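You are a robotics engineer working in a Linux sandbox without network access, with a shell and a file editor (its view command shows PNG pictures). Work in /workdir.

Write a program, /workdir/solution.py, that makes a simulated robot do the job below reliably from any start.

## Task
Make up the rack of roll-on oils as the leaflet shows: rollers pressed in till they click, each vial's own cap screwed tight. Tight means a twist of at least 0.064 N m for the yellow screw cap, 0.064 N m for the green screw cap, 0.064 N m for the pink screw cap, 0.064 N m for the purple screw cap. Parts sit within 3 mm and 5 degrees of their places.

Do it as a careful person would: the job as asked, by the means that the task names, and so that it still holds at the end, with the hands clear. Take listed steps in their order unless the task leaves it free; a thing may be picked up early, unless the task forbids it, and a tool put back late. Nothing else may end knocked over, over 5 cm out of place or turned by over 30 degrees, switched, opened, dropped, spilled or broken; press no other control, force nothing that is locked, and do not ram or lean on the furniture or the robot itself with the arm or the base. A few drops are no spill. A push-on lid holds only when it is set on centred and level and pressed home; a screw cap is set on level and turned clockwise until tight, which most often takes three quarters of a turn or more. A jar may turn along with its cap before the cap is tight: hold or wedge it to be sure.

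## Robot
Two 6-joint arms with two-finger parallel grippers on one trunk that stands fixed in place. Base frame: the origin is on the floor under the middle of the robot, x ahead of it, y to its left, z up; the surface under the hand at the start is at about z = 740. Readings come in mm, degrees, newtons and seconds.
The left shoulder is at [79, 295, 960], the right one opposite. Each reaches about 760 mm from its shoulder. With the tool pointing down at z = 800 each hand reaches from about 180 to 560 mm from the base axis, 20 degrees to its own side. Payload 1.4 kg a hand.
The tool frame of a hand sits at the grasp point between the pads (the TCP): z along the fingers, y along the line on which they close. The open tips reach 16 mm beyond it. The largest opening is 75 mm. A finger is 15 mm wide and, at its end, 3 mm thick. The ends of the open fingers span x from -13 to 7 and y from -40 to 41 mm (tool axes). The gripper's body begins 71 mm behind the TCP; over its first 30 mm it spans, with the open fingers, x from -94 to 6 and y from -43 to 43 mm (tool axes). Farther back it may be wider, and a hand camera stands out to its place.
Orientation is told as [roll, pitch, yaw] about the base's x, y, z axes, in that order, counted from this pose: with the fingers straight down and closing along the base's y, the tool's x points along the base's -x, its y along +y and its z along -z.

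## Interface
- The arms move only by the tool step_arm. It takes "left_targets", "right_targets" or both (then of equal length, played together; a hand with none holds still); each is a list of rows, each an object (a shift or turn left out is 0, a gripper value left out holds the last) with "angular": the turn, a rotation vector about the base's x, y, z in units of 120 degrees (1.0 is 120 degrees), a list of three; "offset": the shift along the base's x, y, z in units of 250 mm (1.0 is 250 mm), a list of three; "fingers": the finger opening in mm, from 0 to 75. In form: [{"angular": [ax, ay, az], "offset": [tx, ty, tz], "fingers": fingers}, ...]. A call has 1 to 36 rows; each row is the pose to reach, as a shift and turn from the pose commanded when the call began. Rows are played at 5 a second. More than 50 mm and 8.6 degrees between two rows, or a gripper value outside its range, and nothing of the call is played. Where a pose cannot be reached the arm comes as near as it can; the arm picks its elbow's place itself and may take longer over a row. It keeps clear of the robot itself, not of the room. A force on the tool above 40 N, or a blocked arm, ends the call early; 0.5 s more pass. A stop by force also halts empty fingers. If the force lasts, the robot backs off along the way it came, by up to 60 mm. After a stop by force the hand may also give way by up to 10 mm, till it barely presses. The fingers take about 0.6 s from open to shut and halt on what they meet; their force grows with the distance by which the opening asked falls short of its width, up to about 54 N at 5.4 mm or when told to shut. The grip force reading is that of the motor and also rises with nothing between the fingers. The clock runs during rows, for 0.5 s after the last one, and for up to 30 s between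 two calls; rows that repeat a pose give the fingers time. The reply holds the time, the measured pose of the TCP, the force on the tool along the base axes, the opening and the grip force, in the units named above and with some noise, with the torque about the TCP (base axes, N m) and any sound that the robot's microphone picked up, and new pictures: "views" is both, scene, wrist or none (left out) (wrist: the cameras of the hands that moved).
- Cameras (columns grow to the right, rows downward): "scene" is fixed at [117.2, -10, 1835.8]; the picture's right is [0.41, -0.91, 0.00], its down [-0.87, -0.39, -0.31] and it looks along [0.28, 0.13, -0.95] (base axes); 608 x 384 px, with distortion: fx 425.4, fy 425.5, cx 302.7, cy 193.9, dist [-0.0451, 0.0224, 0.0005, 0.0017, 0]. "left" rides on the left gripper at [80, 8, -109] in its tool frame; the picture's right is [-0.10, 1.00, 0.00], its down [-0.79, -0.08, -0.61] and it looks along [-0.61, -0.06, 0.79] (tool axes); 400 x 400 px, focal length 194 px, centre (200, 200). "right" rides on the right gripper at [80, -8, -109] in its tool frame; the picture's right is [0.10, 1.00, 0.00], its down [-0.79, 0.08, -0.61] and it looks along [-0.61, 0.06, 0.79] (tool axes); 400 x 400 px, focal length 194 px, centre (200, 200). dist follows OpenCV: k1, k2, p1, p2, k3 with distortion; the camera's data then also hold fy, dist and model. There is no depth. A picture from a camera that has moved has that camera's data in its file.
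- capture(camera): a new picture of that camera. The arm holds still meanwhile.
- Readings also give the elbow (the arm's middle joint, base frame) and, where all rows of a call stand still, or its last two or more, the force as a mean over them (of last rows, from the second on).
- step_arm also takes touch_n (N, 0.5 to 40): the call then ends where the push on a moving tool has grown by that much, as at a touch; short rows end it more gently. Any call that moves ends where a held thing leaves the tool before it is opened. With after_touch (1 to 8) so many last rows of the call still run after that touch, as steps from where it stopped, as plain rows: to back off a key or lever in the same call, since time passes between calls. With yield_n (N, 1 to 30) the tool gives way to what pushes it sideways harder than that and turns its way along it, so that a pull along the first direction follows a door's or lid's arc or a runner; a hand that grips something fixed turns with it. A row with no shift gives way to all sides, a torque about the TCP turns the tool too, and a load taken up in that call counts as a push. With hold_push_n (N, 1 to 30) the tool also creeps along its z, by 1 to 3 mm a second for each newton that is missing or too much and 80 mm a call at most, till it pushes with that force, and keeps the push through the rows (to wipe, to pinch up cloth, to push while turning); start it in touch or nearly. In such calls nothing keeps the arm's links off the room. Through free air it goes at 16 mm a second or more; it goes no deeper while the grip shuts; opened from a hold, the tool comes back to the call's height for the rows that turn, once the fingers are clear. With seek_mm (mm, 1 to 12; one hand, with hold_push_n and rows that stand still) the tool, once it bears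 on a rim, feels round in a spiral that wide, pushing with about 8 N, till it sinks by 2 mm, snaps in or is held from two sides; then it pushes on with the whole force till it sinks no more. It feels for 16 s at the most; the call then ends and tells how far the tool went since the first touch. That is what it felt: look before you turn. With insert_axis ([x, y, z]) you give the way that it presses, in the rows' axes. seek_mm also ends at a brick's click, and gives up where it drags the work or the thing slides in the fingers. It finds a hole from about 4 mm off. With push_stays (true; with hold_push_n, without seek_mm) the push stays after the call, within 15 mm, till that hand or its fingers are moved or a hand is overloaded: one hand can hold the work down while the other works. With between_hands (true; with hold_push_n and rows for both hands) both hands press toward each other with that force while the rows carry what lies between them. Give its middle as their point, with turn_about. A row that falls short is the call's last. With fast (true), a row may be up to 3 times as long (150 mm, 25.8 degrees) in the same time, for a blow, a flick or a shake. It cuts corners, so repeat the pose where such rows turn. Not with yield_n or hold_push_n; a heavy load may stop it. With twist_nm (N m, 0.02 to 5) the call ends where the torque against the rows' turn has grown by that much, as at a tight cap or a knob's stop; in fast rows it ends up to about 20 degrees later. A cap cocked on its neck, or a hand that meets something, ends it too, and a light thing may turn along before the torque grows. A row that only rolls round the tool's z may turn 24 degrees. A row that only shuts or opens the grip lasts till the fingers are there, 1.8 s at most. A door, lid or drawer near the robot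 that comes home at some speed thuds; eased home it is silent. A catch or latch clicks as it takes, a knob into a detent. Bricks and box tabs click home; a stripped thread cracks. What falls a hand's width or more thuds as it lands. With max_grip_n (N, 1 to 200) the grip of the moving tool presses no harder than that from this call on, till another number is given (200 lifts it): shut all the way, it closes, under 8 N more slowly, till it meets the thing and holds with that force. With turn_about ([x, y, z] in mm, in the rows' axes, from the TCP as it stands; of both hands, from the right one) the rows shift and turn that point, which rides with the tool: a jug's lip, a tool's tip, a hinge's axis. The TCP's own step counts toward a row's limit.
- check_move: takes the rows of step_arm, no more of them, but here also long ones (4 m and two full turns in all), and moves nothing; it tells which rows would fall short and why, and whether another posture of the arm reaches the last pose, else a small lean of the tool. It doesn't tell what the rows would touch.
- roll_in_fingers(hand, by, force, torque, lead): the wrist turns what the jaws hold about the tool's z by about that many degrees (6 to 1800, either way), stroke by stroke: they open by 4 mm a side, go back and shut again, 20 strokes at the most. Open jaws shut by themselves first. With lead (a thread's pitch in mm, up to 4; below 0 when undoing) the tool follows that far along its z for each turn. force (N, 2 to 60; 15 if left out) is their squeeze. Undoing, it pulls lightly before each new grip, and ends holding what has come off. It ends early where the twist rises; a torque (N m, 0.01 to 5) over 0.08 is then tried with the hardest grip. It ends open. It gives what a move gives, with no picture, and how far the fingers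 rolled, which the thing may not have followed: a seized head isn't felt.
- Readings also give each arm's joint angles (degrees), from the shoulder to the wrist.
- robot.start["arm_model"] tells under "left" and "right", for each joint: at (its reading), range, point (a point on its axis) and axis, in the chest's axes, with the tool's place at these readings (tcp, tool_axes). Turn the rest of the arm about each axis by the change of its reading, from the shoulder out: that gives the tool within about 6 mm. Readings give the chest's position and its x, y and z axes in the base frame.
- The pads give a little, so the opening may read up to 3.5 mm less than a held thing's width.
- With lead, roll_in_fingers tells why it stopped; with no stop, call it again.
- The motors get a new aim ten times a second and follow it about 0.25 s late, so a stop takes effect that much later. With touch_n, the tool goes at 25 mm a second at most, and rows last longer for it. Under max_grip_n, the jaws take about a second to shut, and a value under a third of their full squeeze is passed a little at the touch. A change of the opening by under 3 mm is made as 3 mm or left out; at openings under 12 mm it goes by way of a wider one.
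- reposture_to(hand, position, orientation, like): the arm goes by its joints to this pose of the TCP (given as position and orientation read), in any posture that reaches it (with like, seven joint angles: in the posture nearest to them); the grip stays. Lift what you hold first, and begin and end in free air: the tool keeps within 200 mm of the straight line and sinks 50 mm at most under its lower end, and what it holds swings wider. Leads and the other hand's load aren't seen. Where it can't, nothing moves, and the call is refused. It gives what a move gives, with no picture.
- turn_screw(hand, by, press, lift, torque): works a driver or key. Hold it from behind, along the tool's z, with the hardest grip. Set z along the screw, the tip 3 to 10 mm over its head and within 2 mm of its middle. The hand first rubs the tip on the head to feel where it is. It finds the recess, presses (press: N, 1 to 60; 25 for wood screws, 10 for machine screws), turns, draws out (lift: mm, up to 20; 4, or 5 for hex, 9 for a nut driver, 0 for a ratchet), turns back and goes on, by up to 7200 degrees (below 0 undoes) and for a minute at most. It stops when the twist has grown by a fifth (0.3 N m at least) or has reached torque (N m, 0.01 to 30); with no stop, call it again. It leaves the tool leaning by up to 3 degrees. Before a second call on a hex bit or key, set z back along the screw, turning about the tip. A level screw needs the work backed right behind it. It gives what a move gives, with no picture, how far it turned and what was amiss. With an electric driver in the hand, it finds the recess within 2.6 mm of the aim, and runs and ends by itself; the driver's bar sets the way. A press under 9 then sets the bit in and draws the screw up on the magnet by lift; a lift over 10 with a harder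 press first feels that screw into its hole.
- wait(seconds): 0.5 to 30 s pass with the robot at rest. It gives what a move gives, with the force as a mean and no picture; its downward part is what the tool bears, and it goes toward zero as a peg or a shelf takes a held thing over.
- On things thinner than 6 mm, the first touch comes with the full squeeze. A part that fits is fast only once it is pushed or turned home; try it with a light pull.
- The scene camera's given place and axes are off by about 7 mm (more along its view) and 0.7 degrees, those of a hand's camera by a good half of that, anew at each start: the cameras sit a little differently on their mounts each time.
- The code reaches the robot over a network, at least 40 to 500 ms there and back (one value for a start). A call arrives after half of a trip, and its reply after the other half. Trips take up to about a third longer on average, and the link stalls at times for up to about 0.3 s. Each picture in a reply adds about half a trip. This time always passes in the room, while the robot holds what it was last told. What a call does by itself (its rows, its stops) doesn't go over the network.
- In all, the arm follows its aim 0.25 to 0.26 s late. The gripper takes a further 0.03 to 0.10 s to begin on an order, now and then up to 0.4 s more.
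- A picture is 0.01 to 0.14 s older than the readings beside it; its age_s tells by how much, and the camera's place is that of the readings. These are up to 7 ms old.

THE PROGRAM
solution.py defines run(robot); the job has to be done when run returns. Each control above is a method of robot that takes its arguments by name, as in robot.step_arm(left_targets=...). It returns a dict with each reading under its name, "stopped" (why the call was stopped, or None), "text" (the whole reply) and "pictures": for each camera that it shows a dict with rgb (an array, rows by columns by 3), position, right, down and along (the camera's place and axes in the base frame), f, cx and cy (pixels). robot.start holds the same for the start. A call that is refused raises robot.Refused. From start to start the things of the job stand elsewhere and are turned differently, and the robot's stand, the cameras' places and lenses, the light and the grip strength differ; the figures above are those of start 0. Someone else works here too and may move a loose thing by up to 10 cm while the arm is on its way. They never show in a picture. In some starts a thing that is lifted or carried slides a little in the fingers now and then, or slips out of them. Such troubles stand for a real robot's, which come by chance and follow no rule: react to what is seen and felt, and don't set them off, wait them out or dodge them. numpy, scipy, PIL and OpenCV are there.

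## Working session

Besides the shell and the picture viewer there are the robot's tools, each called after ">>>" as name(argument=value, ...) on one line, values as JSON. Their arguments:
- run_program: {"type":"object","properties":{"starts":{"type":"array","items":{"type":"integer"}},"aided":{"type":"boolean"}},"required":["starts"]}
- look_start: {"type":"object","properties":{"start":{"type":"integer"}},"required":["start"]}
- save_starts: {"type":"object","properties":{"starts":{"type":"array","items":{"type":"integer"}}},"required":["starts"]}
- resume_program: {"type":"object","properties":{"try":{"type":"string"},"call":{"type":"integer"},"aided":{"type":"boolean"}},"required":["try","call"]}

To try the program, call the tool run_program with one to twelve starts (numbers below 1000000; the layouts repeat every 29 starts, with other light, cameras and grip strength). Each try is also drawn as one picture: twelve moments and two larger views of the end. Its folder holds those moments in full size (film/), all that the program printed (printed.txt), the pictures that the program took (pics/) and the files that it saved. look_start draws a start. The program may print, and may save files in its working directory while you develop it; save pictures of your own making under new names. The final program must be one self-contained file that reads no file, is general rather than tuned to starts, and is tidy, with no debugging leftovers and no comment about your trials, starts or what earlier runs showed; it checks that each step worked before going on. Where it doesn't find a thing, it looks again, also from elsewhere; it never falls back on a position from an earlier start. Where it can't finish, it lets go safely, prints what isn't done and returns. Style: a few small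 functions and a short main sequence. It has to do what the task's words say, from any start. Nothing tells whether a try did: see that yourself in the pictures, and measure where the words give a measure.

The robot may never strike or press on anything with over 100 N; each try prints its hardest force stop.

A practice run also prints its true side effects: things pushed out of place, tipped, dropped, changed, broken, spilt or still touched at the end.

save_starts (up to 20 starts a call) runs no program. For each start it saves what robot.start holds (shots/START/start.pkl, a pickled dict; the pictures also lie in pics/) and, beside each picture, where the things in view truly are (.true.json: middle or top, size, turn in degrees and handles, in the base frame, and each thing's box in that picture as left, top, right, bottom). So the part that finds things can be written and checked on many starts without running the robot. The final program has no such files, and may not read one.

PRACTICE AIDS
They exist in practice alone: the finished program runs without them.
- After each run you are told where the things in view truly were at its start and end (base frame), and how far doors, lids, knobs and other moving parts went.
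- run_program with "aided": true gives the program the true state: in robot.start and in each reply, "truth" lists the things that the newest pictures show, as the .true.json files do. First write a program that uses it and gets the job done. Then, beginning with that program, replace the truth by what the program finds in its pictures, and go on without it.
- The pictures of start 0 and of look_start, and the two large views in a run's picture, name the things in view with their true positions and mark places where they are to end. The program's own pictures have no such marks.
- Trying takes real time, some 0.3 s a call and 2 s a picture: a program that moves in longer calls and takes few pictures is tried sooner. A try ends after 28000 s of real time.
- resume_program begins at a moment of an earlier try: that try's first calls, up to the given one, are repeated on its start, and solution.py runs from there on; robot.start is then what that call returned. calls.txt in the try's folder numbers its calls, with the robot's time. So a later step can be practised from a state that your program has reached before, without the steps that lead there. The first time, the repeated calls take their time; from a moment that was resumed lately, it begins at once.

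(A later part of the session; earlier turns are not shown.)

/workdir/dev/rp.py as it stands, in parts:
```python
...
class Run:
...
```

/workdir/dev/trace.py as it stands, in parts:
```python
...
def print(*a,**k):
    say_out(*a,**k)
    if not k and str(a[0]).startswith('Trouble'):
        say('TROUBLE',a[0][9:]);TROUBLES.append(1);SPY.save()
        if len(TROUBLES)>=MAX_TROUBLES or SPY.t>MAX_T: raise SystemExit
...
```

>>> run_program(starts=[1000,1001,1002,1003,1004,1005,1006,1007,1008,1009,1010,1011], aided=false)

```text
start 1000: the program ran to its end; ended at 1363 s after 529 calls; force stops 0; side effects: none; picture: runs/038_start1000/film.png
truly, at the start (base frame, mm): bamboo base middle [445.0, 80.0, 763.0], turned -90.0 degrees; hole plate middle [545.0, 90.0, 756.0], turned -90.0 degrees; yellow oil vial middle [453.0, 236.0, 786.0], turned -55.0 degrees; green oil vial middle [465.0, 365.0, 786.0], turned 48.0 degrees; pink oil vial middle [607.0, 394.0, 786.0], turned 158.0 degrees; purple oil vial middle [403.0, 387.0, 786.0], turned -26.0 degrees; roller insert middle [643.0, 208.0, 751.0], turned 145.0 degrees; yellow screw cap middle [496.0, -294.0, 753.0], turned -174.0 degrees; roller insert middle [619.0, -3.0, 760.0], turned 76.0 degrees; green screw cap middle [486.0, -219.0, 763.0], turned 93.0 degrees; roller insert middle [597.0, -248.0, 760.0], turned 11.0 degrees; pink screw cap middle [467.0, -171.0, 763.0], turned 166.0 degrees; roller insert middle [542.0, -244.0, 760.0], turned 39.0 degrees; purple screw cap middle [251.0, -117.0, 754.0], turned 85.0 degrees; oil board middle [505.0, 80.0, 744.0], turned -90.0 degrees
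truly, at the end (base frame, mm): bamboo base middle [447.0, 82.0, 763.0], turned -91.0 degrees; hole plate middle [447.0, 82.0, 778.0], turned -91.0 degrees; yellow oil vial middle [448.0, 167.0, 792.0], turned 111.0 degrees; green oil vial middle [447.0, 111.0, 792.0], turned 166.0 degrees; pink oil vial middle [446.0, 55.0, 792.0], turned -30.0 degrees; purple oil vial middle [445.0, -2.0, 792.0], turned 82.0 degrees; roller insert middle [445.0, -2.0, 832.0], turned -103.0 degrees; yellow screw cap middle [448.0, 167.0, 833.0], turned -46.0 degrees; green screw cap middle [447.0, 111.0, 833.0], turned 99.0 degrees; pink screw cap middle [446.0, 55.0, 833.0], turned -158.0 degrees; purple screw cap middle [445.0, -2.0, 833.0], turned 10.0 degrees; oil board middle [505.0, 80.0, 744.0], turned -90.0 degrees
The rack is made up.

start 1001: the program ran to its end; ended at 1604 s after 666 calls; force stops 0; side effects: none; picture: runs/038_start1001/film.png
truly, at the start (base frame, mm): bamboo base middle [445.0, 80.0, 763.0], turned -90.0 degrees; hole plate middle [545.0, 90.0, 756.0], turned -90.0 degrees; yellow oil vial middle [487.0, 247.0, 786.0], turned -141.0 degrees; green oil vial middle [410.0, 336.0, 786.0], turned -22.0 degrees; pink oil vial middle [546.0, 342.0, 786.0], turned 39.0 degrees; purple oil vial middle [338.0, 184.0, 754.0], turned -85.0 degrees; roller insert middle [647.0, 73.0, 751.0], turned -115.0 degrees; yellow screw cap middle [656.0, -209.0, 753.0], turned 95.0 degrees; roller insert middle [636.0, 34.0, 751.0], turned -137.0 degrees; green screw cap middle [474.0, -219.0, 763.0], turned -73.0 degrees; roller insert middle [526.0, -50.0, 760.0], turned -18.0 degrees; pink screw cap middle [476.0, -99.0, 763.0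], turned -167.0 degrees; roller insert middle [599.0, -259.0, 760.0], turned -63.0 degrees; purple screw cap middle [408.0, -286.0, 753.0], turned 2.0 degrees; oil board middle [505.0, 80.0, 744.0], turned -90.0 degrees; roller block middle [560.0, -148.0, 755.0], turned -90.0 degrees
truly, at the end (base frame, mm): bamboo base middle [447.0, 81.0, 763.0], turned -91.0 degrees; hole plate middle [447.0, 82.0, 778.0], turned -91.0 degrees; yellow oil vial middle [448.0, 166.0, 792.0], turned 26.0 degrees; green oil vial middle [447.0, 110.0, 792.0], turned 98.0 degrees; pink oil vial middle [446.0, 54.0, 792.0], turned 153.0 degrees; purple oil vial middle [445.0, -2.0, 792.0], turned -143.0 degrees; roller insert middle [445.0, -2.0, 832.0], turned -70.0 degrees; yellow screw cap middle [448.0, 166.0, 833.0], turned -148.0 degrees; green screw cap middle [447.0, 110.0, 833.0], turned -66.0 degrees; pink screw cap middle [446.0, 54.0, 833.0], turned -165.0 degrees; purple screw cap middle [445.0, -2.0, 833.0], turned 48.0 degrees; oil board middle [505.0, 80.0, 744.0], turned -90.0 degrees; roller block middle [560.0, -148.0, 755.0], turned -90.0 degrees
Trouble: the roller is no longer where it was.
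The rack is made up.

start 1002: the program ran to its end; ended at 1227 s after 544 calls; force stops 0; side effects: none; picture: runs/038_start1002/film.png
truly, at the start (base frame, mm): bamboo base middle [445.0, 30.0, 763.0], turned -90.0 degrees; hole plate middle [609.0, 123.0, 756.0], turned 99.0 degrees; yellow oil vial middle [452.0, 343.0, 786.0], turned -22.0 degrees; green oil vial middle [524.0, 200.0, 786.0], turned 98.0 degrees; pink oil vial middle [549.0, 322.0, 786.0], turned 13.0 degrees; purple oil vial middle [526.0, 108.0, 786.0], turned -115.0 degrees; roller insert middle [601.0, -164.0, 757.0], turned -93.0 degrees; yellow screw cap middle [622.0, -212.0, 763.0], turned -80.0 degrees; roller insert middle [595.0, -23.0, 760.0], turned 28.0 degrees; green screw cap middle [354.0, -127.0, 753.0], turned -95.0 degrees; roller insert middle [514.0, -162.0, 760.0], turned -133.0 degrees; pink screw cap middle [390.0, -90.0, 763.0], turned -88.0 degrees; roller insert middle [517.0, -263.0, 760.0], turned -105.0 degrees; purple screw cap middle [458.0, -293.0, 763.0], turned 172.0 degrees; oil board middle [505.0, 30.0, 744.0], turned -90.0 degrees
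truly, at the end (base frame, mm): bamboo base middle [447.0, 33.0, 763.0], turned -91.0 degrees; hole plate middle [446.0, 34.0, 778.0], turned 89.0 degrees; yellow oil vial middle [447.0, 119.0, 792.0], turned 104.0 degrees; green oil vial middle [446.0, 63.0, 792.0], turned -119.0 degrees; pink oil vial middle [446.0, 7.0, 792.0], turned 155.0 degrees; purple oil vial middle [444.0, -51.0, 792.0], turned 18.0 degrees; roller insert middle [444.0, -51.0, 832.0], turned 137.0 degrees; yellow screw cap middle [447.0, 119.0, 833.0], turned -67.0 degrees; green screw cap middle [446.0, 63.0, 833.0], turned -56.0 degrees; pink screw cap middle [446.0, 7.0, 833.0], turned -73.0 degrees; purple screw cap middle [444.0, -51.0, 833.0], turned 178.0 degrees; oil board middle [505.0, 30.0, 744.0], turned -90.0 degrees
The rack is made up.

start 1003: the program ran to its end; ended at 1684 s after 704 calls; force stops 0; side effects: none; picture: runs/038_start1003/film.png
truly, at the start (base frame, mm): bamboo base middle [479.0, 62.0, 763.0], turned -82.0 degrees; hole plate middle [595.0, 90.0, 756.0], turned -90.0 degrees; yellow oil vial middle [437.0, 234.0, 786.0], turned 29.0 degrees; green oil vial middle [387.0, 333.0, 754.0], turned -86.0 degrees; pink oil vial middle [576.0, 379.0, 786.0], turned -42.0 degrees; purple oil vial middle [526.0, 459.0, 754.0], turned 173.0 degrees; roller insert middle [697.0, 121.0, 749.0], turned 97.0 degrees; yellow screw cap middle [553.0, -241.0, 763.0], turned -97.0 degrees; roller insert middle [582.0, -52.0, 760.0], turned 156.0 degrees; green screw cap middle [524.0, -129.0, 763.0], turned 75.0 degrees; roller insert middle [516.0, -194.0, 760.0], turned -123.0 degrees; pink screw cap middle [475.0, -100.0, 763.0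], turned -90.0 degrees; roller insert middle [580.0, -115.0, 760.0], turned 140.0 degrees; purple screw cap middle [320.0, -171.0, 754.0], turned 94.0 degrees; oil board middle [555.0, 80.0, 744.0], turned -90.0 degrees
truly, at the end (base frame, mm): bamboo base middle [480.0, 63.0, 763.0], turned -83.0 degrees; hole plate middle [481.0, 63.0, 778.0], turned -83.0 degrees; yellow oil vial middle [469.0, 147.0, 792.0], turned 172.0 degrees; green oil vial middle [476.0, 91.0, 792.0], turned -97.0 degrees; pink oil vial middle [484.0, 35.0, 792.0], turned 72.0 degrees; purple oil vial middle [493.0, -21.0, 792.0], turned -119.0 degrees; roller insert middle [493.0, -21.0, 832.0], turned -55.0 degrees; yellow screw cap middle [469.0, 147.0, 833.0], turned -51.0 degrees; green screw cap middle [476.0, 91.0, 833.0], turned 85.0 degrees; pink screw cap middle [484.0, 35.0, 833.0], turned -104.0 degrees; purple screw cap middle [493.0, -21.0, 833.0], turned 125.0 degrees; oil board middle [555.0, 80.0, 744.0], turned -90.0 degrees
Trouble: the roller is no longer where it was.
The rack is made up.

start 1004: the program ran to its end; ended at 1312 s after 559 calls; force stops 0; side effects: none; picture: runs/038_start1004/film.png
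truly, at the start (base frame, mm): bamboo base middle [445.0, 130.0, 763.0], turned -90.0 degrees; hole plate middle [545.0, 140.0, 756.0], turned -90.0 degrees; yellow oil vial middle [398.0, 405.0, 786.0], turned -116.0 degrees; green oil vial middle [473.0, 289.0, 786.0], turned -127.0 degrees; pink oil vial middle [595.0, 376.0, 786.0], turned -172.0 degrees; purple oil vial middle [455.0, 463.0, 786.0], turned 80.0 degrees; roller insert middle [593.0, 19.0, 760.0], turned 145.0 degrees; yellow screw cap middle [654.0, -205.0, 753.0], turned -99.0 degrees; roller insert middle [597.0, -81.0, 760.0], turned 22.0 degrees; green screw cap middle [496.0, -77.0, 763.0], turned 80.0 degrees; roller insert middle [324.0, -11.0, 748.0], turned -49.0 degrees; pink screw cap middle [451.0, -22.0, 763.0], turned -8.0 degrees; roller insert middle [528.0, -13.0, 760.0], turned 3.0 degrees; purple screw cap middle [412.0, -157.0, 763.0], turned -156.0 degrees
truly, at the end (base frame, mm): bamboo base middle [447.0, 132.0, 763.0], turned -91.0 degrees; hole plate middle [447.0, 133.0, 778.0], turned -91.0 degrees; yellow oil vial middle [448.0, 218.0, 792.0], turned 33.0 degrees; green oil vial middle [447.0, 162.0, 792.0], turned 14.0 degrees; pink oil vial middle [446.0, 106.0, 792.0], turned -29.0 degrees; purple oil vial middle [444.0, 50.0, 792.0], turned -177.0 degrees; yellow screw cap middle [448.0, 218.0, 833.0], turned 7.0 degrees; green screw cap middle [447.0, 162.0, 833.0], turned 70.0 degrees; pink screw cap middle [446.0, 106.0, 833.0], turned 23.0 degrees; purple screw cap middle [444.0, 50.0, 833.0], turned -158.0 degrees
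The rack is made up.

start 1005: the program ran to its end; ended at 1412 s after 622 calls; force stops 0; side effects: none; picture: runs/038_start1005/film.png
truly, at the start (base frame, mm): bamboo base middle [434.0, 128.0, 763.0], turned -82.0 degrees; hole plate middle [589.0, 114.0, 756.0], turned 79.0 degrees; yellow oil vial middle [325.0, 329.0, 754.0], turned 90.0 degrees; green oil vial middle [446.0, 416.0, 786.0], turned -177.0 degrees; pink oil vial middle [510.0, 415.0, 786.0], turned 158.0 degrees; roller insert middle [541.0, -46.0, 760.0], turned 118.0 degrees; yellow screw cap middle [501.0, -252.0, 763.0], turned 77.0 degrees; roller insert middle [618.0, -97.0, 760.0], turned 33.0 degrees; green screw cap middle [490.0, -95.0, 763.0], turned -90.0 degrees; roller insert middle [613.0, -180.0, 760.0], turned -7.0 degrees; pink screw cap middle [640.0, -275.0, 753.0], turned 48.0 degrees; roller insert middle [507.0, -134.0, 760.0], turned 6.0 degrees; purple screw cap middle [353.0, -301.0, 754.0], turned 163.0 degrees; oil board middle [505.0, 80.0, 744.0], turned -90.0 degrees; roller block middle [560.0, -148.0, 755.0], turned -90.0 degrees
truly, at the end (base frame, mm): bamboo base middle [437.0, 130.0, 763.0], turned -83.0 degrees; hole plate middle [436.0, 131.0, 778.0], turned 97.0 degrees; yellow oil vial middle [425.0, 215.0, 792.0], turned -131.0 degrees; green oil vial middle [432.0, 159.0, 792.0], turned -52.0 degrees; pink oil vial middle [439.0, 104.0, 792.0], turned -79.0 degrees; purple oil vial middle [445.0, 48.0, 792.0], turned -171.0 degrees; yellow screw cap middle [425.0, 215.0, 833.0], turned 152.0 degrees; green screw cap middle [432.0, 159.0, 833.0], turned -80.0 degrees; pink screw cap middle [439.0, 104.0, 833.0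], turned -121.0 degrees; purple screw cap middle [445.0, 48.0, 833.0], turned -175.0 degrees; oil board middle [505.0, 80.0, 744.0], turned -90.0 degrees; roller block middle [560.0, -148.0, 755.0], turned -90.0 degrees
Trouble: the roller is no longer where it was.
The rack is made up.

start 1006: the program ran to its end; ended at 1767 s after 759 calls; force stops 0; side effects: none; picture: runs/038_start1006/film.png
truly, at the start (base frame, mm): bamboo base middle [444.0, 87.0, 763.0], turned -91.0 degrees; hole plate middle [584.0, 156.0, 756.0], turned 93.0 degrees; yellow oil vial middle [438.0, 366.0, 786.0], turned 22.0 degrees; green oil vial middle [340.0, 261.0, 754.0], turned -93.0 degrees; pink oil vial middle [560.0, 410.0, 786.0], turned 63.0 degrees; purple oil vial middle [341.0, 403.0, 754.0], turned 95.0 degrees; roller insert middle [632.0, -17.0, 752.0], turned -100.0 degrees; yellow screw cap middle [645.0, -262.0, 753.0], turned 60.0 degrees; roller insert middle [556.0, -74.0, 765.0], turned 53.0 degrees; green screw cap middle [510.0, -224.0, 763.0], turned -85.0 degrees; roller insert middle [339.0, -58.0, 748.0], turned 58.0 degrees; pink screw cap middle [357.0, -32.0, 753.0], turned 98.0 degrees; roller insert middle [594.0, -219.0, 757.0], turned 86.0 degrees; purple screw cap middle [430.0, -300.0, 754.0], turned -53.0 degrees; oil board middle [504.0, 86.0, 744.0], turned -91.0 degrees
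truly, at the end (base frame, mm): bamboo base middle [446.0, 89.0, 763.0], turned -92.0 degrees; hole plate middle [446.0, 89.0, 778.0], turned 88.0 degrees; yellow oil vial middle [448.0, 172.0, 792.0], turned -174.0 degrees; green oil vial middle [446.0, 117.0, 792.0], turned 27.0 degrees; pink oil vial middle [445.0, 61.0, 792.0], turned -171.0 degrees; purple oil vial middle [444.0, 6.0, 792.0], turned 72.0 degrees; roller insert middle [444.0, 6.0, 832.0], turned 105.0 degrees; yellow screw cap middle [448.0, 172.0, 833.0], turned -151.0 degrees; green screw cap middle [446.0, 117.0, 833.0], turned -44.0 degrees; pink screw cap middle [445.0, 61.0, 833.0], turned 27.0 degrees; purple screw cap middle [444.0, 6.0, 833.0], turned -40.0 degrees; oil board middle [504.0, 86.0, 744.0], turned -91.0 degrees
The rack is made up.

start 1007: the program ran to its end; ended at 1213 s after 534 calls; force stops 0; side effects: none; picture: runs/038_start1007/film.png
truly, at the start (base frame, mm): bamboo base middle [445.0, 30.0, 763.0], turned -90.0 degrees; hole plate middle [545.0, 40.0, 756.0], turned -90.0 degrees; yellow oil vial middle [472.0, 332.0, 786.0], turned -72.0 degrees; green oil vial middle [409.0, 294.0, 786.0], turned 153.0 degrees; pink oil vial middle [586.0, 283.0, 786.0], turned 6.0 degrees; purple oil vial middle [394.0, 217.0, 786.0], turned -39.0 degrees; roller insert middle [611.0, -19.0, 760.0], turned 157.0 degrees; yellow screw cap middle [466.0, -247.0, 763.0], turned 11.0 degrees; roller insert middle [621.0, -108.0, 760.0], turned 20.0 degrees; green screw cap middle [517.0, -285.0, 763.0], turned -176.0 degrees; roller insert middle [506.0, -121.0, 760.0], turned 156.0 degrees; pink screw cap middle [354.0, -125.0, 753.0],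 turned -92.0 degrees; roller insert middle [478.0, -302.0, 760.0], turned 52.0 degrees; purple screw cap middle [395.0, -295.0, 763.0], turned -172.0 degrees; oil board middle [505.0, 30.0, 744.0], turned -90.0 degrees
truly, at the end (base frame, mm): bamboo base middle [446.0, 31.0, 763.0], turned -91.0 degrees; hole plate middle [446.0, 32.0, 778.0], turned -91.0 degrees; yellow oil vial middle [447.0, 117.0, 792.0], turned 81.0 degrees; green oil vial middle [446.0, 61.0, 792.0], turned -82.0 degrees; pink oil vial middle [446.0, 4.0, 792.0], turned 139.0 degrees; purple oil vial middle [445.0, -51.0, 792.0], turned 85.0 degrees; yellow screw cap middle [447.0, 117.0, 833.0], turned 45.0 degrees; roller insert middle [445.0, -51.0, 832.0], turned -180.0 degrees; green screw cap middle [446.0, 61.0, 833.0], turned -158.0 degrees; pink screw cap middle [446.0, 4.0, 833.0], turned -43.0 degrees; purple screw cap middle [445.0, -51.0, 833.0], turned -169.0 degrees; oil board middle [505.0, 30.0, 744.0], turned -90.0 degrees
The rack is made up.

start 1008: the program ran to its end; ended at 1453 s after 598 calls; force stops 0; side effects: none; picture: runs/038_start1008/film.png
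truly, at the start (base frame, mm): bamboo base middle [445.0, 180.0, 763.0], turned -90.0 degrees; hole plate middle [545.0, 190.0, 756.0], turned -90.0 degrees; yellow oil vial middle [477.0, 361.0, 786.0], turned 75.0 degrees; green oil vial middle [413.0, 333.0, 786.0], turned -21.0 degrees; pink oil vial middle [613.0, 453.0, 786.0], turned -141.0 degrees; purple oil vial middle [394.0, 401.0, 786.0], turned -53.0 degrees; roller insert middle [611.0, 187.0, 760.0], turned 1.0 degrees; yellow screw cap middle [498.0, -59.0, 763.0], turned -6.0 degrees; roller insert middle [648.0, 107.0, 751.0], turned -1.0 degrees; green screw cap middle [503.0, -154.0, 763.0], turned -9.0 degrees; roller insert middle [597.0, -52.0, 760.0], turned 51.0 degrees; pink screw cap middle [388.0, -5.0, 763.0], turned -5.0 degrees; roller insert middle [591.0, -126.0, 760.0], turned -92.0 degrees; purple screw cap middle [327.0, -54.0, 754.0], turned -176.0 degrees; oil board middle [505.0, 180.0, 744.0], turned -90.0 degrees; roller block middle [560.0, -48.0, 755.0], turned -90.0 degrees
truly, at the end (base frame, mm): bamboo base middle [447.0, 182.0, 763.0], turned -90.0 degrees; hole plate middle [446.0, 182.0, 778.0], turned -91.0 degrees; yellow oil vial middle [446.0, 267.0, 792.0], turned -121.0 degrees; green oil vial middle [446.0, 210.0, 792.0], turned 112.0 degrees; pink oil vial middle [446.0, 155.0, 792.0], turned -16.0 degrees; purple oil vial middle [444.0, 99.0, 792.0], turned 59.0 degrees; yellow screw cap middle [446.0, 267.0, 833.0], turned 26.0 degrees; green screw cap middle [446.0, 210.0, 833.0], turned 42.0 degrees; pink screw cap middle [446.0, 155.0, 833.0], turned -6.0 degrees; purple screw cap middle [444.0, 99.0, 833.0], turned -176.0 degrees; oil board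 middle [505.0, 180.0, 744.0], turned -90.0 degrees; roller block middle [560.0, -48.0, 755.0], turned -90.0 degrees
Trouble: the roller is no longer where it was.
The rack is made up.

start 1009: the program ran to its end; ended at 1532 s after 659 calls; force stops 0; side effects: none; picture: runs/038_start1009/film.png
truly, at the start (base frame, mm): bamboo base middle [445.0, 80.0, 763.0], turned -90.0 degrees; hole plate middle [545.0, 90.0, 756.0], turned -90.0 degrees; yellow oil vial middle [398.0, 278.0, 786.0], turned -78.0 degrees; green oil vial middle [336.0, 346.0, 754.0], turned 96.0 degrees; pink oil vial middle [509.0, 396.0, 786.0], turned 153.0 degrees; purple oil vial middle [453.0, 267.0, 786.0], turned 75.0 degrees; roller insert middle [604.0, -128.0, 760.0], turned 12.0 degrees; yellow screw cap middle [401.0, -80.0, 763.0], turned 97.0 degrees; roller insert middle [594.0, 9.0, 760.0], turned -32.0 degrees; green screw cap middle [651.0, -205.0, 753.0], turned -94.0 degrees; roller insert middle [542.0, -305.0, 748.0], turned 20.0 degrees; pink screw cap middle [486.0, -249.0, 763.0], turned 14.0 degrees; roller insert middle [503.0, -84.0, 760.0], turned 79.0 degrees; purple screw cap middle [359.0, -170.0, 753.0], turned -90.0 degrees; oil board middle [505.0, 80.0, 744.0], turned -90.0 degrees; roller block middle [560.0, -148.0, 755.0], turned -90.0 degrees
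truly, at the end (base frame, mm): bamboo base middle [446.0, 81.0, 763.0], turned -91.0 degrees; hole plate middle [446.0, 82.0, 778.0], turned -91.0 degrees; green oil vial middle [446.0, 110.0, 792.0], turned -157.0 degrees; pink oil vial middle [446.0, 54.0, 792.0], turned -95.0 degrees; purple oil vial middle [444.0, -1.0, 792.0], turned -161.0 degrees; green screw cap middle [446.0, 110.0, 833.0], turned -79.0 degrees; pink screw cap middle [446.0, 54.0, 833.0], turned 27.0 degrees; purple screw cap middle [444.0, -1.0, 833.0], turned 89.0 degrees; oil board middle [505.0, 80.0, 744.0], turned -90.0 degrees; roller block middle [560.0, -148.0, 755.0], turned -90.0 degrees
The rack is made up.

start 1010: the program ran to its end; ended at 1727 s after 702 calls; force stops 0; side effects: none; picture: runs/038_start1010/film.png
truly, at the start (base frame, mm): bamboo base middle [495.0, 30.0, 763.0], turned -90.0 degrees; hole plate middle [631.0, 18.0, 756.0], turned -104.0 degrees; yellow oil vial middle [502.0, 343.0, 786.0], turned -55.0 degrees; green oil vial middle [522.0, 194.0, 786.0], turned 123.0 degrees; pink oil vial middle [716.0, 268.0, 772.0], turned -50.0 degrees; purple oil vial middle [438.0, 265.0, 786.0], turned -62.0 degrees; roller insert middle [647.0, -144.0, 760.0], turned 100.0 degrees; yellow screw cap middle [560.0, -189.0, 763.0], turned 120.0 degrees; roller insert middle [645.0, -186.0, 760.0], turned 60.0 degrees; green screw cap middle [661.0, -241.0, 763.0], turned -144.0 degrees; roller insert middle [525.0, -273.0, 760.0], turned 103.0 degrees; pink screw cap middle [564.0, -253.0, 763.0], turned 108.0 degrees; roller insert middle [556.0, -343.0, 748.0], turned -108.0 degrees; purple screw cap middle [395.0, -226.0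, 754.0], turned -2.0 degrees
truly, at the end (base frame, mm): bamboo base middle [497.0, 34.0, 763.0], turned -91.0 degrees; hole plate middle [497.0, 34.0, 778.0], turned -92.0 degrees; yellow oil vial middle [498.0, 118.0, 792.0], turned 70.0 degrees; green oil vial middle [497.0, 63.0, 792.0], turned -165.0 degrees; pink oil vial middle [496.0, 7.0, 792.0], turned -162.0 degrees; purple oil vial middle [495.0, -51.0, 792.0], turned 12.0 degrees; roller insert middle [495.0, -51.0, 832.0], turned -153.0 degrees; yellow screw cap middle [498.0, 118.0, 833.0], turned 156.0 degrees; green screw cap middle [497.0, 63.0, 833.0], turned 156.0 degrees; pink screw cap middle [496.0, 7.0, 833.0], turned 143.0 degrees; purple screw cap middle [495.0, -51.0, 833.0], turned -47.0 degrees
Trouble: the right arm was stopped: out of reach.
Trouble: the roller is no longer where it was.
The rack is made up.

start 1011: the program ran to its end; ended at 1446 s after 595 calls; force stops 0; side effects: none; picture: runs/038_start1011/film.png
truly, at the start (base frame, mm): bamboo base middle [495.0, 30.0, 763.0], turned -90.0 degrees; hole plate middle [595.0, 40.0, 756.0], turned -90.0 degrees; yellow oil vial middle [439.0, 332.0, 786.0], turned -32.0 degrees; green oil vial middle [495.0, 258.0, 786.0], turned -88.0 degrees; pink oil vial middle [575.0, 222.0, 786.0], turned 119.0 degrees; purple oil vial middle [451.0, 201.0, 786.0], turned 9.0 degrees; roller insert middle [643.0, 93.0, 760.0], turned 68.0 degrees; yellow screw cap middle [565.0, -265.0, 763.0], turned 85.0 degrees; roller insert middle [669.0, -92.0, 760.0], turned -4.0 degrees; green screw cap middle [527.0, -175.0, 763.0], turned 59.0 degrees; roller insert middle [548.0, -11.0, 760.0], turned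 68.0 degrees; pink screw cap middle [475.0, -150.0, 763.0], turned -90.0 degrees; roller insert middle [657.0, -193.0, 760.0], turned -176.0 degrees; purple screw cap middle [487.0, -267.0, 763.0], turned 113.0 degrees; oil board middle [555.0, 30.0, 744.0], turned -90.0 degrees
truly, at the end (base frame, mm): bamboo base middle [496.0, 31.0, 763.0], turned -91.0 degrees; hole plate middle [497.0, 32.0, 778.0], turned -91.0 degrees; yellow oil vial middle [498.0, 116.0, 792.0], turned 102.0 degrees; green oil vial middle [496.0, 59.0, 792.0], turned -21.0 degrees; pink oil vial middle [495.0, 3.0, 792.0], turned 164.0 degrees; purple oil vial middle [495.0, -53.0, 792.0], turned 91.0 degrees; yellow screw cap middle [498.0, 116.0, 833.0], turned 136.0 degrees; roller insert middle [495.0, -53.0, 832.0], turned 131.0 degrees; green screw cap middle [496.0, 59.0, 833.0], turned -16.0 degrees; pink screw cap middle [495.0, 3.0, 833.0], turned -172.0 degrees; purple screw cap middle [495.0, -53.0, 833.0], turned 76.0 degrees; oil board middle [555.0, 30.0, 744.0], turned -90.0 degrees
The rack is made up.
```

View /workdir/runs/038_start1009/film.png

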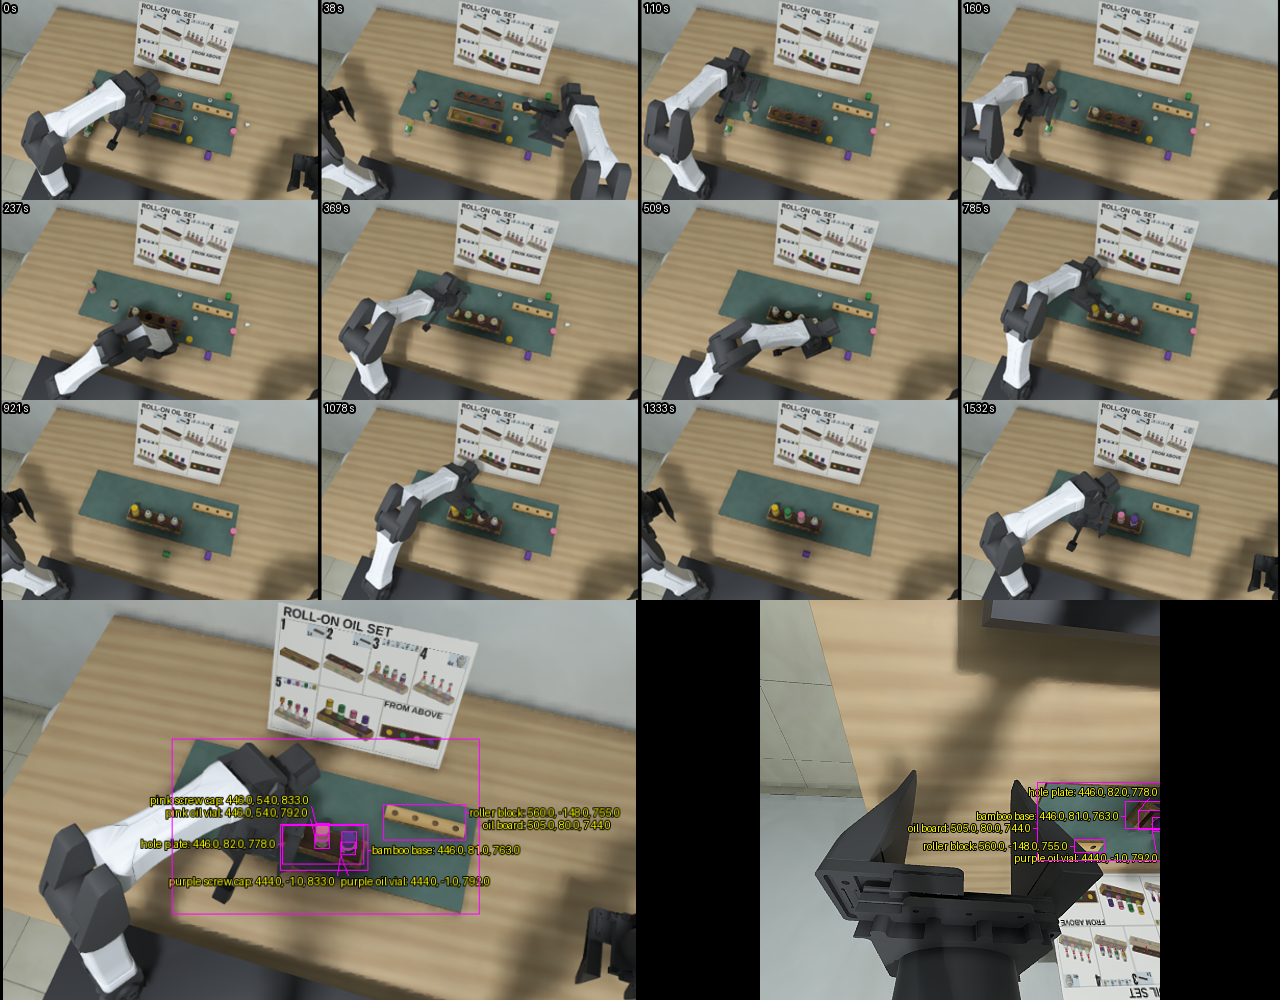

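```bash
cd /workdir/runs; ls 038_start1009 038_start1009/film; ls 038_start1009/pics | tail -8; cat /workdir/dev/audit.py
```

```text
038_start1009:
calls.txt
film
film.png
pics
printed.txt
solution.py

038_start1009/film:
00_0s.png
01_38s.png
02_110s.png
03_160s.png
04_237s.png
05_369s.png
06_509s.png
07_785s.png
08_921s.png
09_1078s.png
10_1333s.png
11_1532s.png
672_left.json
672_left.png
676_right.json
676_right.png
678_right.json
678_right.png
716_right.json
716_right.png
from rp import *
import re
for d in sorted(glob.glob('../runs/'+sys.argv[1]+'_start*')):
    if not os.path.exists(d+'/log.pkl'): continue
    R=Run(os.path.basename(d));out=[];lines=open(d+'/trace.txt').read().splitlines()
    L=[(int(l.split()[0]),re.search(r'seated (\w+) cap',l)[1]) for l in lines if re.search(r'seated \w+ cap',l)]
    first=[int(l.split()[0]) for l in lines if 'STEP screw_cap' in l];Z={}
    for c in sorted(R.N):
        if first and first[0]<=c<=first[0]+20:
            for t in R.truth(c):
                if 'insert' in t['name'] and t['centre'][2]>800: Z.setdefault(round(t['centre'][1]/28),t['centre'][2])
    for col in COLOURS:
        C=[c for c,k in L if k==col]
        if len(C)<2: continue
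        def rel(calls):
            for c in calls:
                if c not in R.N: continue
                T=R.truth(c);a=[t for t in T if t['name']==col+' screw cap'];b=[t for t in T if t['name']==col+' oil vial']
                if a and b: return a[0]['yaw']-b[0]['yaw'],a[0]['centre'][2]
        a,b=rel(range(C[0],C[0]+6)),rel(range(C[-1],C[-1]+90))
        out.append(None if a is None or b is None else (round((a[0]-b[0])%360+360),round(a[1]-b[1])))
    print(d.split('start')[1],out,[int(z) for z in Z.values()])
```

```bash
cd /workdir/runs; for r in 031 033 034 037; do for d in ${r}_start*; do grep -H "TROUBLE" $d/trace.txt | sed 's/\/trace.txt: */ /' | cut -c1-130; done; done; head -5 038_start1010/calls.txt; grep -n -i "reach\|stop" 038_start1010/calls.txt | head
```

```text
031_start19 363   880 TROUBLE the green cap is no longer where it was.
031_start20 279   654 TROUBLE the fingers did not close on the roller.
031_start25 46   109 TROUBLE the left arm was stopped: stopped in row 5 (left hand): the held thing left the tool; the commanded p
031_start25 259   584 TROUBLE the roller is no longer where it was.
031_start25 304   676 TROUBLE the right arm was stopped: stopped in row 5 (right hand): the held thing left the tool; the commande
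031_start30 220   444 TROUBLE the roller is no longer where it was.
031_start32 297   794 TROUBLE there is no way to look at the roller.
031_start32 333   862 TROUBLE there is no way to look at the roller.
031_start32 363   934 TROUBLE there is no way to look at the roller.
031_start32 393  1006 TROUBLE there is no way to look at the roller.
031_start32 423  1077 TROUBLE there is no way to look at the roller.
031_start33 270   623 TROUBLE the roller is no longer where it was.
031_start35 256   636 TROUBLE the roller does not click into the purple vial.
031_start35 309   763 TROUBLE the roller does not click into the purple vial.
031_start35 356   880 TROUBLE the roller does not click into the purple vial.
031_start35 403   997 TROUBLE the roller does not click into the purple vial.
031_start35 450  1112 TROUBLE the roller does not click into the purple vial.
031_start40 181   464 TROUBLE the left arm was stopped: stopped in row 5 (left hand): the held thing left the tool; the commanded 
031_start56 282   653 TROUBLE the roller does not stand up.
031_start56 472  1135 TROUBLE the roller does not stand up.
031_start56 704  1680 TROUBLE the roller does not stand up.
033_start107 123   296 TROUBLE the green vial has slid in the fingers.
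033_start110 402   852 TROUBLE the green cap is no longer where it was.
033_start56 148   269 TROUBLE the fingers did not close on the roller.
033_start56 345   707 TROUBLE the fingers met something on their way to the roller.
033_start91 69   158 TROUBLE the left arm was stopped: stopped in row 5 (left hand): the held thing left the tool; the commanded p
033_start94 136   246 TROUBLE the purple vial has slid in the fingers.
033_start94 205   386 TROUBLE the purple vial has slid in the fingers.
033_start94 430   865 TROUBLE the fingers met something on their way to the roller.
033_start98 570  1427 TROUBLE the purple cap is no longer where it was.
034_start116 226   517 TROUBLE the roller is no longer where it was.
034_start117 139   290 TROUBLE the roller is no longer where it was.
034_start117 212   463 TROUBLE the roller has slid in the fingers.
034_start118 135   254 TROUBLE the roller is no longer where it was.
034_start118 189   361 TROUBLE the left arm was stopped: stopped in row 11 (left hand): the force on the tool passed its limit at 
034_start121 249   501 TROUBLE the fingers did not close on the roller.
034_start125 250   530 TROUBLE the fingers did not close on the roller.
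034_start128 101   216 TROUBLE the left arm was stopped: stopped in row 5 (left hand): the held thing left the tool; the commanded
034_start130 290   671 TROUBLE the yellow cap is no longer where it was.
034_start143 315   645 TROUBLE a pose is out of reach.
037_start130 201   474 TROUBLE the right arm was stopped: out of reach.
037_start130 515  1320 TROUBLE the purple cap is no longer where it was.
037_start131 241   494 TROUBLE the roller is no longer where it was.
037_start137 84   155 TROUBLE the left arm was stopped: stopped in row 8 (left hand): the held thing left the tool; the commanded 
037_start137 348   678 TROUBLE the yellow cap is no longer where it was.
037_start138 75   152 TROUBLE the plate does not drop into the base.
1 1.2 s reposture_to
2 2.5 s reposture_to
3 4.3 s step_arm
4 5.7 s step_arm
5 6.8 s reposture_to
```

```bash
cd /workdir/dev; cat trace.py devhooks.py rp.py
```

```text
def wrap(owner,name):
    def deco(after):
        old=owner[name] if isinstance(owner,dict) else getattr(owner,name)
        def new(*a,**k): return after(old,*a,**k)
        new.__name__=name
        owner.__setitem__(name,new) if isinstance(owner,dict) else setattr(owner,name,new)
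    return deco
G=globals();KEY={'base':'bamboo','roller':'roller insert','plate':'plate','vial':'vial','cap':'cap'}
def tilt_of(pose): return round(np.degrees(np.arccos(np.clip(pose[2,2],-1,1))))
def true_near(b,kind,at):
    T=truth_of(SPY.truth,KEY.get(kind,kind))
    if not T or getattr(b,'W',None) is None: return None,None
    t=min(T,key=lambda t:np.linalg.norm(carry(b.W,t['centre'])-at));return t,carry(b.W,t['centre'])
def versus(b,part):
    t,c=true_near(b,part.kind,part.middle)
    return f"{part.name} {part.middle.round()} T{tilt_of(part.pose)}"+('' if t is None else f" | true T{t['tilt']} err {part.middle-c}"+('' if t['name'].startswith(part.colour) or part.kind in('roller','plate','base') else ' '+t['name']))
@wrap(Arm,'picture')
def _(f,arm):
    p=f(arm);p.call=SPY.n;p.truth=SPY.truth;SPY.note('pic',side=arm.side,q=arm.q,opening=arm.opening,cast=p.cast,tool=p.tool,camera=p.camera);return p
@wrap(Bench,'look')
def _(f,b,arm,box=None):
    L=b.load;p=f(b,arm,box)
    SPY.notes[-1].update(tool=p.tool,camera=p.camera,boxes={k:b.calibration.box(k) for k in b.calibration.boxes},parts=[(q.kind,q.colour,q.pose,q.seat) for q in b.room.parts],load=L and (L.part.kind,L.part.colour,L.hold),W=getattr(b,'W',None),leaflet=b.room.leaflet,support=p.support)
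    if box=='base':
        t,c=true_near(b,'bamboo',np.zeros(3));say('  look base',p.support['base'],'' if t is None else f"err {b.calibration.box('base')[:2,3]-c[:2]}")
    b.lastpic=[p]
    return p
@wrap(Bench,'confirm')
def _(f,b,arm,q):
    p=q.pose
    try: f(b,arm,q)
    finally: say('  seated',versus(b,replace(q,pose=p)),LASTFIT)
@wrap(Bench,'review')
def _(f,b,q,seat):
    say('  !! review',q.name,G.get('LASTFIT'));f(b,q,seat);say('  !! reviewed',q.name,LASTFIT,q.seat is not None)
@wrap(Bench,'look_round')
def _(f,b,q):
    say('  look round',q.name,'T',tilt_of(q.pose));return f(b,q)
@wrap(Bench,'tour')
def _(f,b,ch):
    P=f(b,ch);b.seen={t['name']+str(t['centre']):t for p in P for t in p.truth};return P
@wrap(Bench,'survey')
def _(f,b):
    f(b);SPY.truth=list(b.seen.values());T=truth_of(SPY.truth,'board')
    if T and getattr(b,'W',None) is None:
        B=b.calibration.box('board');W=B@inverse(shift(*T[0]['centre'][:2])@turn(z=T[0]['yaw']+(180 if B[1,0]>0 else 0)));b.W=W
        pairs=[(q.middle[:2],true_near(b,q.kind,q.middle)[0]['centre'][:2]) for q in b.room.parts if q.pose is not None and np.linalg.norm(true_near(b,q.kind,q.middle)[1]-q.middle)<6]
        A,Bq=np.array(pairs,float).transpose(1,0,2);a,c=A-A.mean(0),Bq-Bq.mean(0);ang=np.degrees(np.arctan2((c[:,0]*a[:,1]-c[:,1]*a[:,0]).sum(),(a*c).sum()));b.W=shift(*A.mean(0))@turn(z=ang)@shift(*-Bq.mean(0))
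    say('SURVEY',{k:b.calibration.state[b.calibration.index[k]].round().tolist() for k in b.calibration.boxes})
    if b.calibration.plate_seated: say('  rack',[' '.join(q.kind+'!'*q.clicked for q in b.room.over(c)) for c in COLOURS])
    for q in b.room.loose():
        t,c=(None,None) if q.pose is None else true_near(b,q.kind,q.middle)
        if q.pose is None: say('  missing',q.name)
        elif t is not None and (np.linalg.norm(c-q.middle)>3 or abs(t['tilt']-tilt_of(q.pose))>8 or q.kind!='roller' and not t['name'].startswith(q.colour)): say('  odd',versus(b,q))
@wrap(G,'next_move')
def _(f,room,part,goal,but,n):
    side,g,pl=f(room,part,goal,but,n);say('plan',part.name,HAND[side],'lean',g.lean,'cost',g.cost,'loose'*g.loose,'-> goal' if pl is goal else f'-> {pl[:3,3].round()} T{tilt_of(pl)}');return side,g,pl
@wrap(G,'likeness')
def _(f,*a):
    R=f(*a);G['LASTFIT']=f'q {R:.2f}';return R
@wrap(Bench,'locate')
def _(f,b,part,P,*a):
    try: f(b,part,P,*a)
    finally: say('  locate',versus(b,part),P[-1].support[part.kind] if part.kind in BOXES else LASTFIT)
@wrap(Arm,'ease')
def _(f,arm,pose,*a,**k):
    r=f(arm,pose,*a,**k);say('    ease',pose[:3,3],'off',arm.tool[:3,3]-pose[:3,3],turn_between(pose,arm.tool));return r
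def held(b):
    L=b.load;q=replace(L.part,pose=L.arm.tool@L.hold);t,c=true_near(b,q.kind,q.middle)
    return '' if t is None else f"true-est in tool {(c-q.middle)@L.arm.tool[:3,:3]} T{t['tilt']}/{tilt_of(q.pose)}"
@wrap(Bench,'pick')
def _(f,b,arm,part,*a):
    try: f(b,arm,part,*a)
    finally: say('  pick opening',arm.opening,*([held(b)] if b.load else []))
    SPY.notes[-1].update(load=(part.kind,part.colour,b.load.hold),W=getattr(b,'W',None))
@wrap(Bench,'check_load')
def _(f,b,p):
    say('  load',b.load.arm.opening,held(b));f(b,p)
@wrap(Bench,'hover')
def _(f,b,seat,*a):
    tool=f(b,seat,*a);L=b.load;now=L.arm.tool@L.hold;mid=carry(now,UP*LENGTH[L.part.kind]/2);t,c=true_near(b,L.part.kind,mid);goal=(tool@L.hold)[:3,3]
    if t is not None:
        if L.part.kind in('roller','cap'): u,d=true_near(b,'vial',goal)
        else:
            u,d=true_near(b,'bamboo',goal)
            if u is not None: d=d+goal-b.calibration.box('base')[:3,3]
        if u is not None: say('  AIM ERROR',L.part.kind,((c-mid)-(d-goal))[:2],'z',round((c-mid)[2],1),'target',(d-goal)[:2])
    return tool
@wrap(Bench,'release')
def _(f,b):
    say('  release',b.load.part.name,(b.load.arm.tool@b.load.hold)[:3,3]);f(b)
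@wrap(Arm,'press')
def _(f,arm,pose,force,*a):
    f(arm,pose,force,*a)
    if force>1: say('    press',force,'off',arm.tool[:3,3]-pose[:3,3],'F',np.array(arm.reply[arm.name+'_ft_force']))
@wrap(G,'stroke')
def _(f,arm,cap,sweep,force):
    n=len(SPY.log);G['ZS']=[];r=f(arm,cap,sweep,force);E=[e['o'] for e in SPY.log[n:]]
    say('  stroke',arm.name,'lean',tilt_of(sweep[0]@FINGERS_DOWN),6*len(sweep)-6,force,'lag',r.round(2).tolist(),'T',[o[arm.name+'_wrist_torque'][2] for o in E[2:-2]],'F',[o[arm.name+'_ft_force'][2] for o in E[2:-2]],'o',E[1][arm.name+'_grip_width'],'z',np.array(ZS[1:-2])-sweep[0][2,3]);return r
ZS=[]
@wrap(Arm,'play')
def _(f,arm,*a,**k):
    f(arm,*a,**k);ZS.append(arm.tool[2,3])
@wrap(G,'persist')
def _(f,b,step,*d):
    if getattr(b,'done',None) is None: b.done=[]
    if (step.__name__,d) in b.done: return True
    b.lastpic=None;say('STEP',step.__name__,*d);RESUME or checkpoint(step.__name__+''.join(d),b)
    r=f(b,step,*d);SPY.save();b.done.append((step.__name__,d))
    if len(b.done)>=STOP_AFTER: raise SystemExit
    return r
TROUBLES=[];say_out=print
def print(*a,**k):
    say_out(*a,**k)
    if not k and str(a[0]).startswith('Trouble'):
        say('TROUBLE',a[0][9:]);TROUBLES.append(1);SPY.save()
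        if len(TROUBLES)>=MAX_TROUBLES or SPY.t>MAX_T: raise SystemExit
RESUME=None;STOP_AFTER=99;MAX_TROUBLES=5;MAX_T=2000
@wrap(G,'run')
def _(f,robot):
    G['SPY']=Spy(robot)
    if RESUME: b=restore(RESUME);G['Bench']=lambda r:b
    try: f(SPY)
    except SystemExit: pass
    except Exception: traceback.print_exc()
    finally: SPY.save();print('calls',SPY.n,'t',round(SPY.t),'cpu',round(time.process_time()),'MB',resource.getrusage(0).ru_maxrss//1024)
import pickle, time, traceback, io, os, resource
np.set_printoptions(precision=1, suppress=True, linewidth=200)
class Spy:
    def __init__(s, robot):
        s.r = robot; s.start = robot.start; s.Refused = robot.Refused; s.log = [dict(name='start', args={}, o=s.slim(robot.start))]; s.notes=[]; s.truth=[]; s.t=0; s.first=0
    def slim(s,o): return {k:v for k,v in o.items() if k not in('pictures','arm_model')}
    def __getattr__(s, name):
        if name.startswith('__'): raise AttributeError(name)
        def call(**k):
            o = getattr(s.r, name)(**k); s.log.append(dict(name=name, args={a:b for a,b in k.items() if 'targets' not in a}, o=s.slim(o)))
            if name=='capture': s.truth=o.get('truth') or []
            s.t=o.get('time_s',s.t)
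            if o.get('heard') or o.get('stopped'): say('   !!',o.get('heard'),o.get('stopped'))
            return o
        return call
    @property
    def n(s): return s.first+len(s.log)-1
    def note(s, tag, **k): s.notes.append(dict(tag=tag, call=s.n, **k))
    def save(s): pickle.dump(dict(log=s.log, notes=s.notes, first=s.first), open('log.pkl', 'wb'))
SPY=None
def say(*a):
    with open('trace.txt','a') as f: print(f'{SPY.n:4d} {SPY.t:5.0f}',*a,file=f)
def truth_of(things,name): return [t for t in things if name in t['name']]
def checkpoint(name,obj):
    class Q(pickle.Pickler):
        def persistent_id(s,o):
            if o is SPY: return 'robot'
            if o is SPY.Refused: return 'refused'
            if isinstance(o,type) and globals().get(o.__name__) is o: return 'class '+o.__name__
    for a in obj.arms.values(): a.reply={k:v for k,v in a.reply.items() if k!='pictures'}
    with open(f'cp_{SPY.n}_{name}.pkl','wb') as f: Q(f).dump(obj)
def restore(path):
    class U(pickle.Unpickler):
        def persistent_load(s,k): return SPY if k=='robot' else SPY.Refused if k=='refused' else globals()[k[6:]]
    SPY.first=int(os.path.basename(path).split('_')[1])
    return U(open(path,'rb')).load()
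from off import *
import glob
class Run:
    def __init__(s,name):
        s.dir=f'/workdir/runs/{name}';D=pickle.load(open(s.dir+'/log.pkl','rb'));s.log,s.first=D['log'],D['first'];s.N={n['call']:n for n in D['notes']}
        F=sorted(glob.glob(s.dir+'/pics/*.png'),key=lambda f:int(os.path.basename(f).split('_')[0]));F=[f for f in F if not os.path.basename(f).startswith('000')];s.F=dict(zip(sorted(s.N)[::-1],F[::-1]))
    def o(s,call): return s.log[call-s.first]['o']
    def truth(s,call): return s.o(call).get('truth') or []
    def pic(s,call):
        n=s.N[call];f=[s.F[call]]
        p=Picture(n['side'],cv2.imread(f[0])[...,::-1].copy(),n['q'],n['opening'],n['cast']);p.place(n['tool'],n['camera']);p.n=n;p.call=call;return p
    def room(s,call):
        n=s.N[call];c=Calibration()
        for k,B in n['boxes'].items(): c.set_box(k,(*B[:2,3],np.degrees(np.arctan2(B[1,0],B[0,0]))))
        c.plate_seated='plate' not in n['boxes'];r=Room(c);r.leaflet=n['leaflet'];r.parts=[Part(*p) for p in n['parts']];return r
def sheet(ims,cols,out='../view/a.png'):
    while len(ims)%cols: ims.append(ims[0]*0)
    cv2.imwrite(out,np.vstack([np.hstack(ims[k:k+cols]) for k in range(0,len(ims),cols)]))
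def label(im,t): im=np.ascontiguousarray(im);cv2.putText(im,t,(3,14),0,.45,(0,255,255),1,cv2.LINE_AA);return im
def bench_of(path):
    class U(pickle.Unpickler):
        def persistent_load(s,k): return None if k in('robot','refused') else getattr(lib,k[6:])
    return U(open(path,'rb')).load()
if __name__=='__main__':
    ims=[];layers=sys.argv[1].split(',')
    for a in sys.argv[2:]:
        if '_' in a: R=Run(a);continue
        p=R.pic(int(a));ims.append(label(p.rgb[...,::-1],f'{a} {p.cast.round(2)}'))
        if layers!=['-']: ims.append((np.dstack([p.layers[k] for k in (layers*3)[:3]])*255).astype('u1'))
    sheet(ims,4)
```

```bash
cd /workdir/dev; cat > t85.py <<'EOF'
from rp import *
for d in sorted(glob.glob('../runs/0[23]*_start*')):
    if not os.path.exists(d+'/log.pkl') or not os.path.exists(d+'/trace.txt'): continue
    if 'left the tool' not in open(d+'/trace.txt').read(): continue
    R=Run(os.path.basename(d))
    for k,e in enumerate(R.log):
        s=e['o'].get('stopped')
        if s and 'left the tool' in s:
            h='left' if 'left hand' in s else 'right'
            print(os.path.basename(d),k+R.first,s[:32],e['o'].get('heard'))
            for j in range(k-3,k+1):
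                o=R.log[j]['o']
                if h+'_position' in o: print('    ',R.log[j]['name'],o['time_s'],o[h+'_position'],o[h+'_grip_width'])
EOF
python3 t85.py | cut -c1-120
```

```text
031_start25 46 stopped in row 5 (left hand): th None
     step_arm 100.0 [592.1, 37.8, 815.6] 50.0
     step_arm 103.8 [591.8, 39.0, 773.5] 50.0
     step_arm 106.7 [591.4, 39.5, 772.2] 24.8
     step_arm 108.9 [592.0, 41.0, 819.0] 0.0
031_start25 304 stopped in row 5 (right hand): t None
     step_arm 666.2 [642.1, -151.0, 822.9] 28.7
     step_arm 670.0 [641.4, -152.1, 780.4] 28.7
     step_arm 672.6 [641.3, -151.7, 780.6] 15.7
     step_arm 675.5 [641.2, -153.1, 823.5] 0.0
031_start40 181 stopped in row 5 (left hand): th None
     step_arm 455.1 [325.2, 109.9, 834.3] 42.9
     step_arm 458.9 [323.9, 110.6, 791.3] 42.9
     step_arm 461.8 [324.1, 110.4, 791.3] 27.3
     step_arm 464.0 [323.9, 110.6, 836.1] 1.4
032_start87 188 stopped in row 5 (left hand): th None
     step_arm 344.5 [316.6, 98.2, 786.4] 42.6
     step_arm 348.1 [315.0, 99.4, 744.6] 42.6
     step_arm 350.7 [315.4, 99.7, 745.0] 27.5
     step_arm 352.7 [314.3, 102.6, 789.0] 1.6
032_start87 252 stopped in row 5 (left hand): th None
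     step_arm 464.5 [319.6, 195.6, 831.1] 42.9
     step_arm 468.1 [319.9, 195.4, 791.0] 42.9
     step_arm 470.6 [320.0, 195.2, 790.8] 27.5
     step_arm 473.0 [317.7, 196.2, 835.2] 0.0
033_start91 69 stopped in row 5 (left hand): th None
     step_arm 148.8 [324.8, 460.9, 802.0] 42.8
     step_arm 152.6 [327.3, 460.8, 762.5] 42.8
     step_arm 155.4 [327.5, 461.3, 762.5] 28.0
     step_arm 158.3 [326.5, 460.2, 806.0] 0.0
034_start128 101 stopped in row 5 (left hand): th None
     step_arm 206.0 [618.6, 321.6, 853.0] 42.9
     step_arm 209.9 [617.6, 320.6, 808.2] 42.9
     step_arm 212.8 [618.4, 320.7, 808.4] 28.1
     step_arm 216.3 [619.2, 320.6, 852.4] 0.0
037_start137 84 stopped in row 8 (left hand): th None
     step_arm 150.0 [408.2, 293.5, 800.5] 27.0
     step_arm 151.5 [405.3, 294.1, 841.3] 27.0
     step_arm 154.7 [460.8, 138.2, 913.8] 0.0
```

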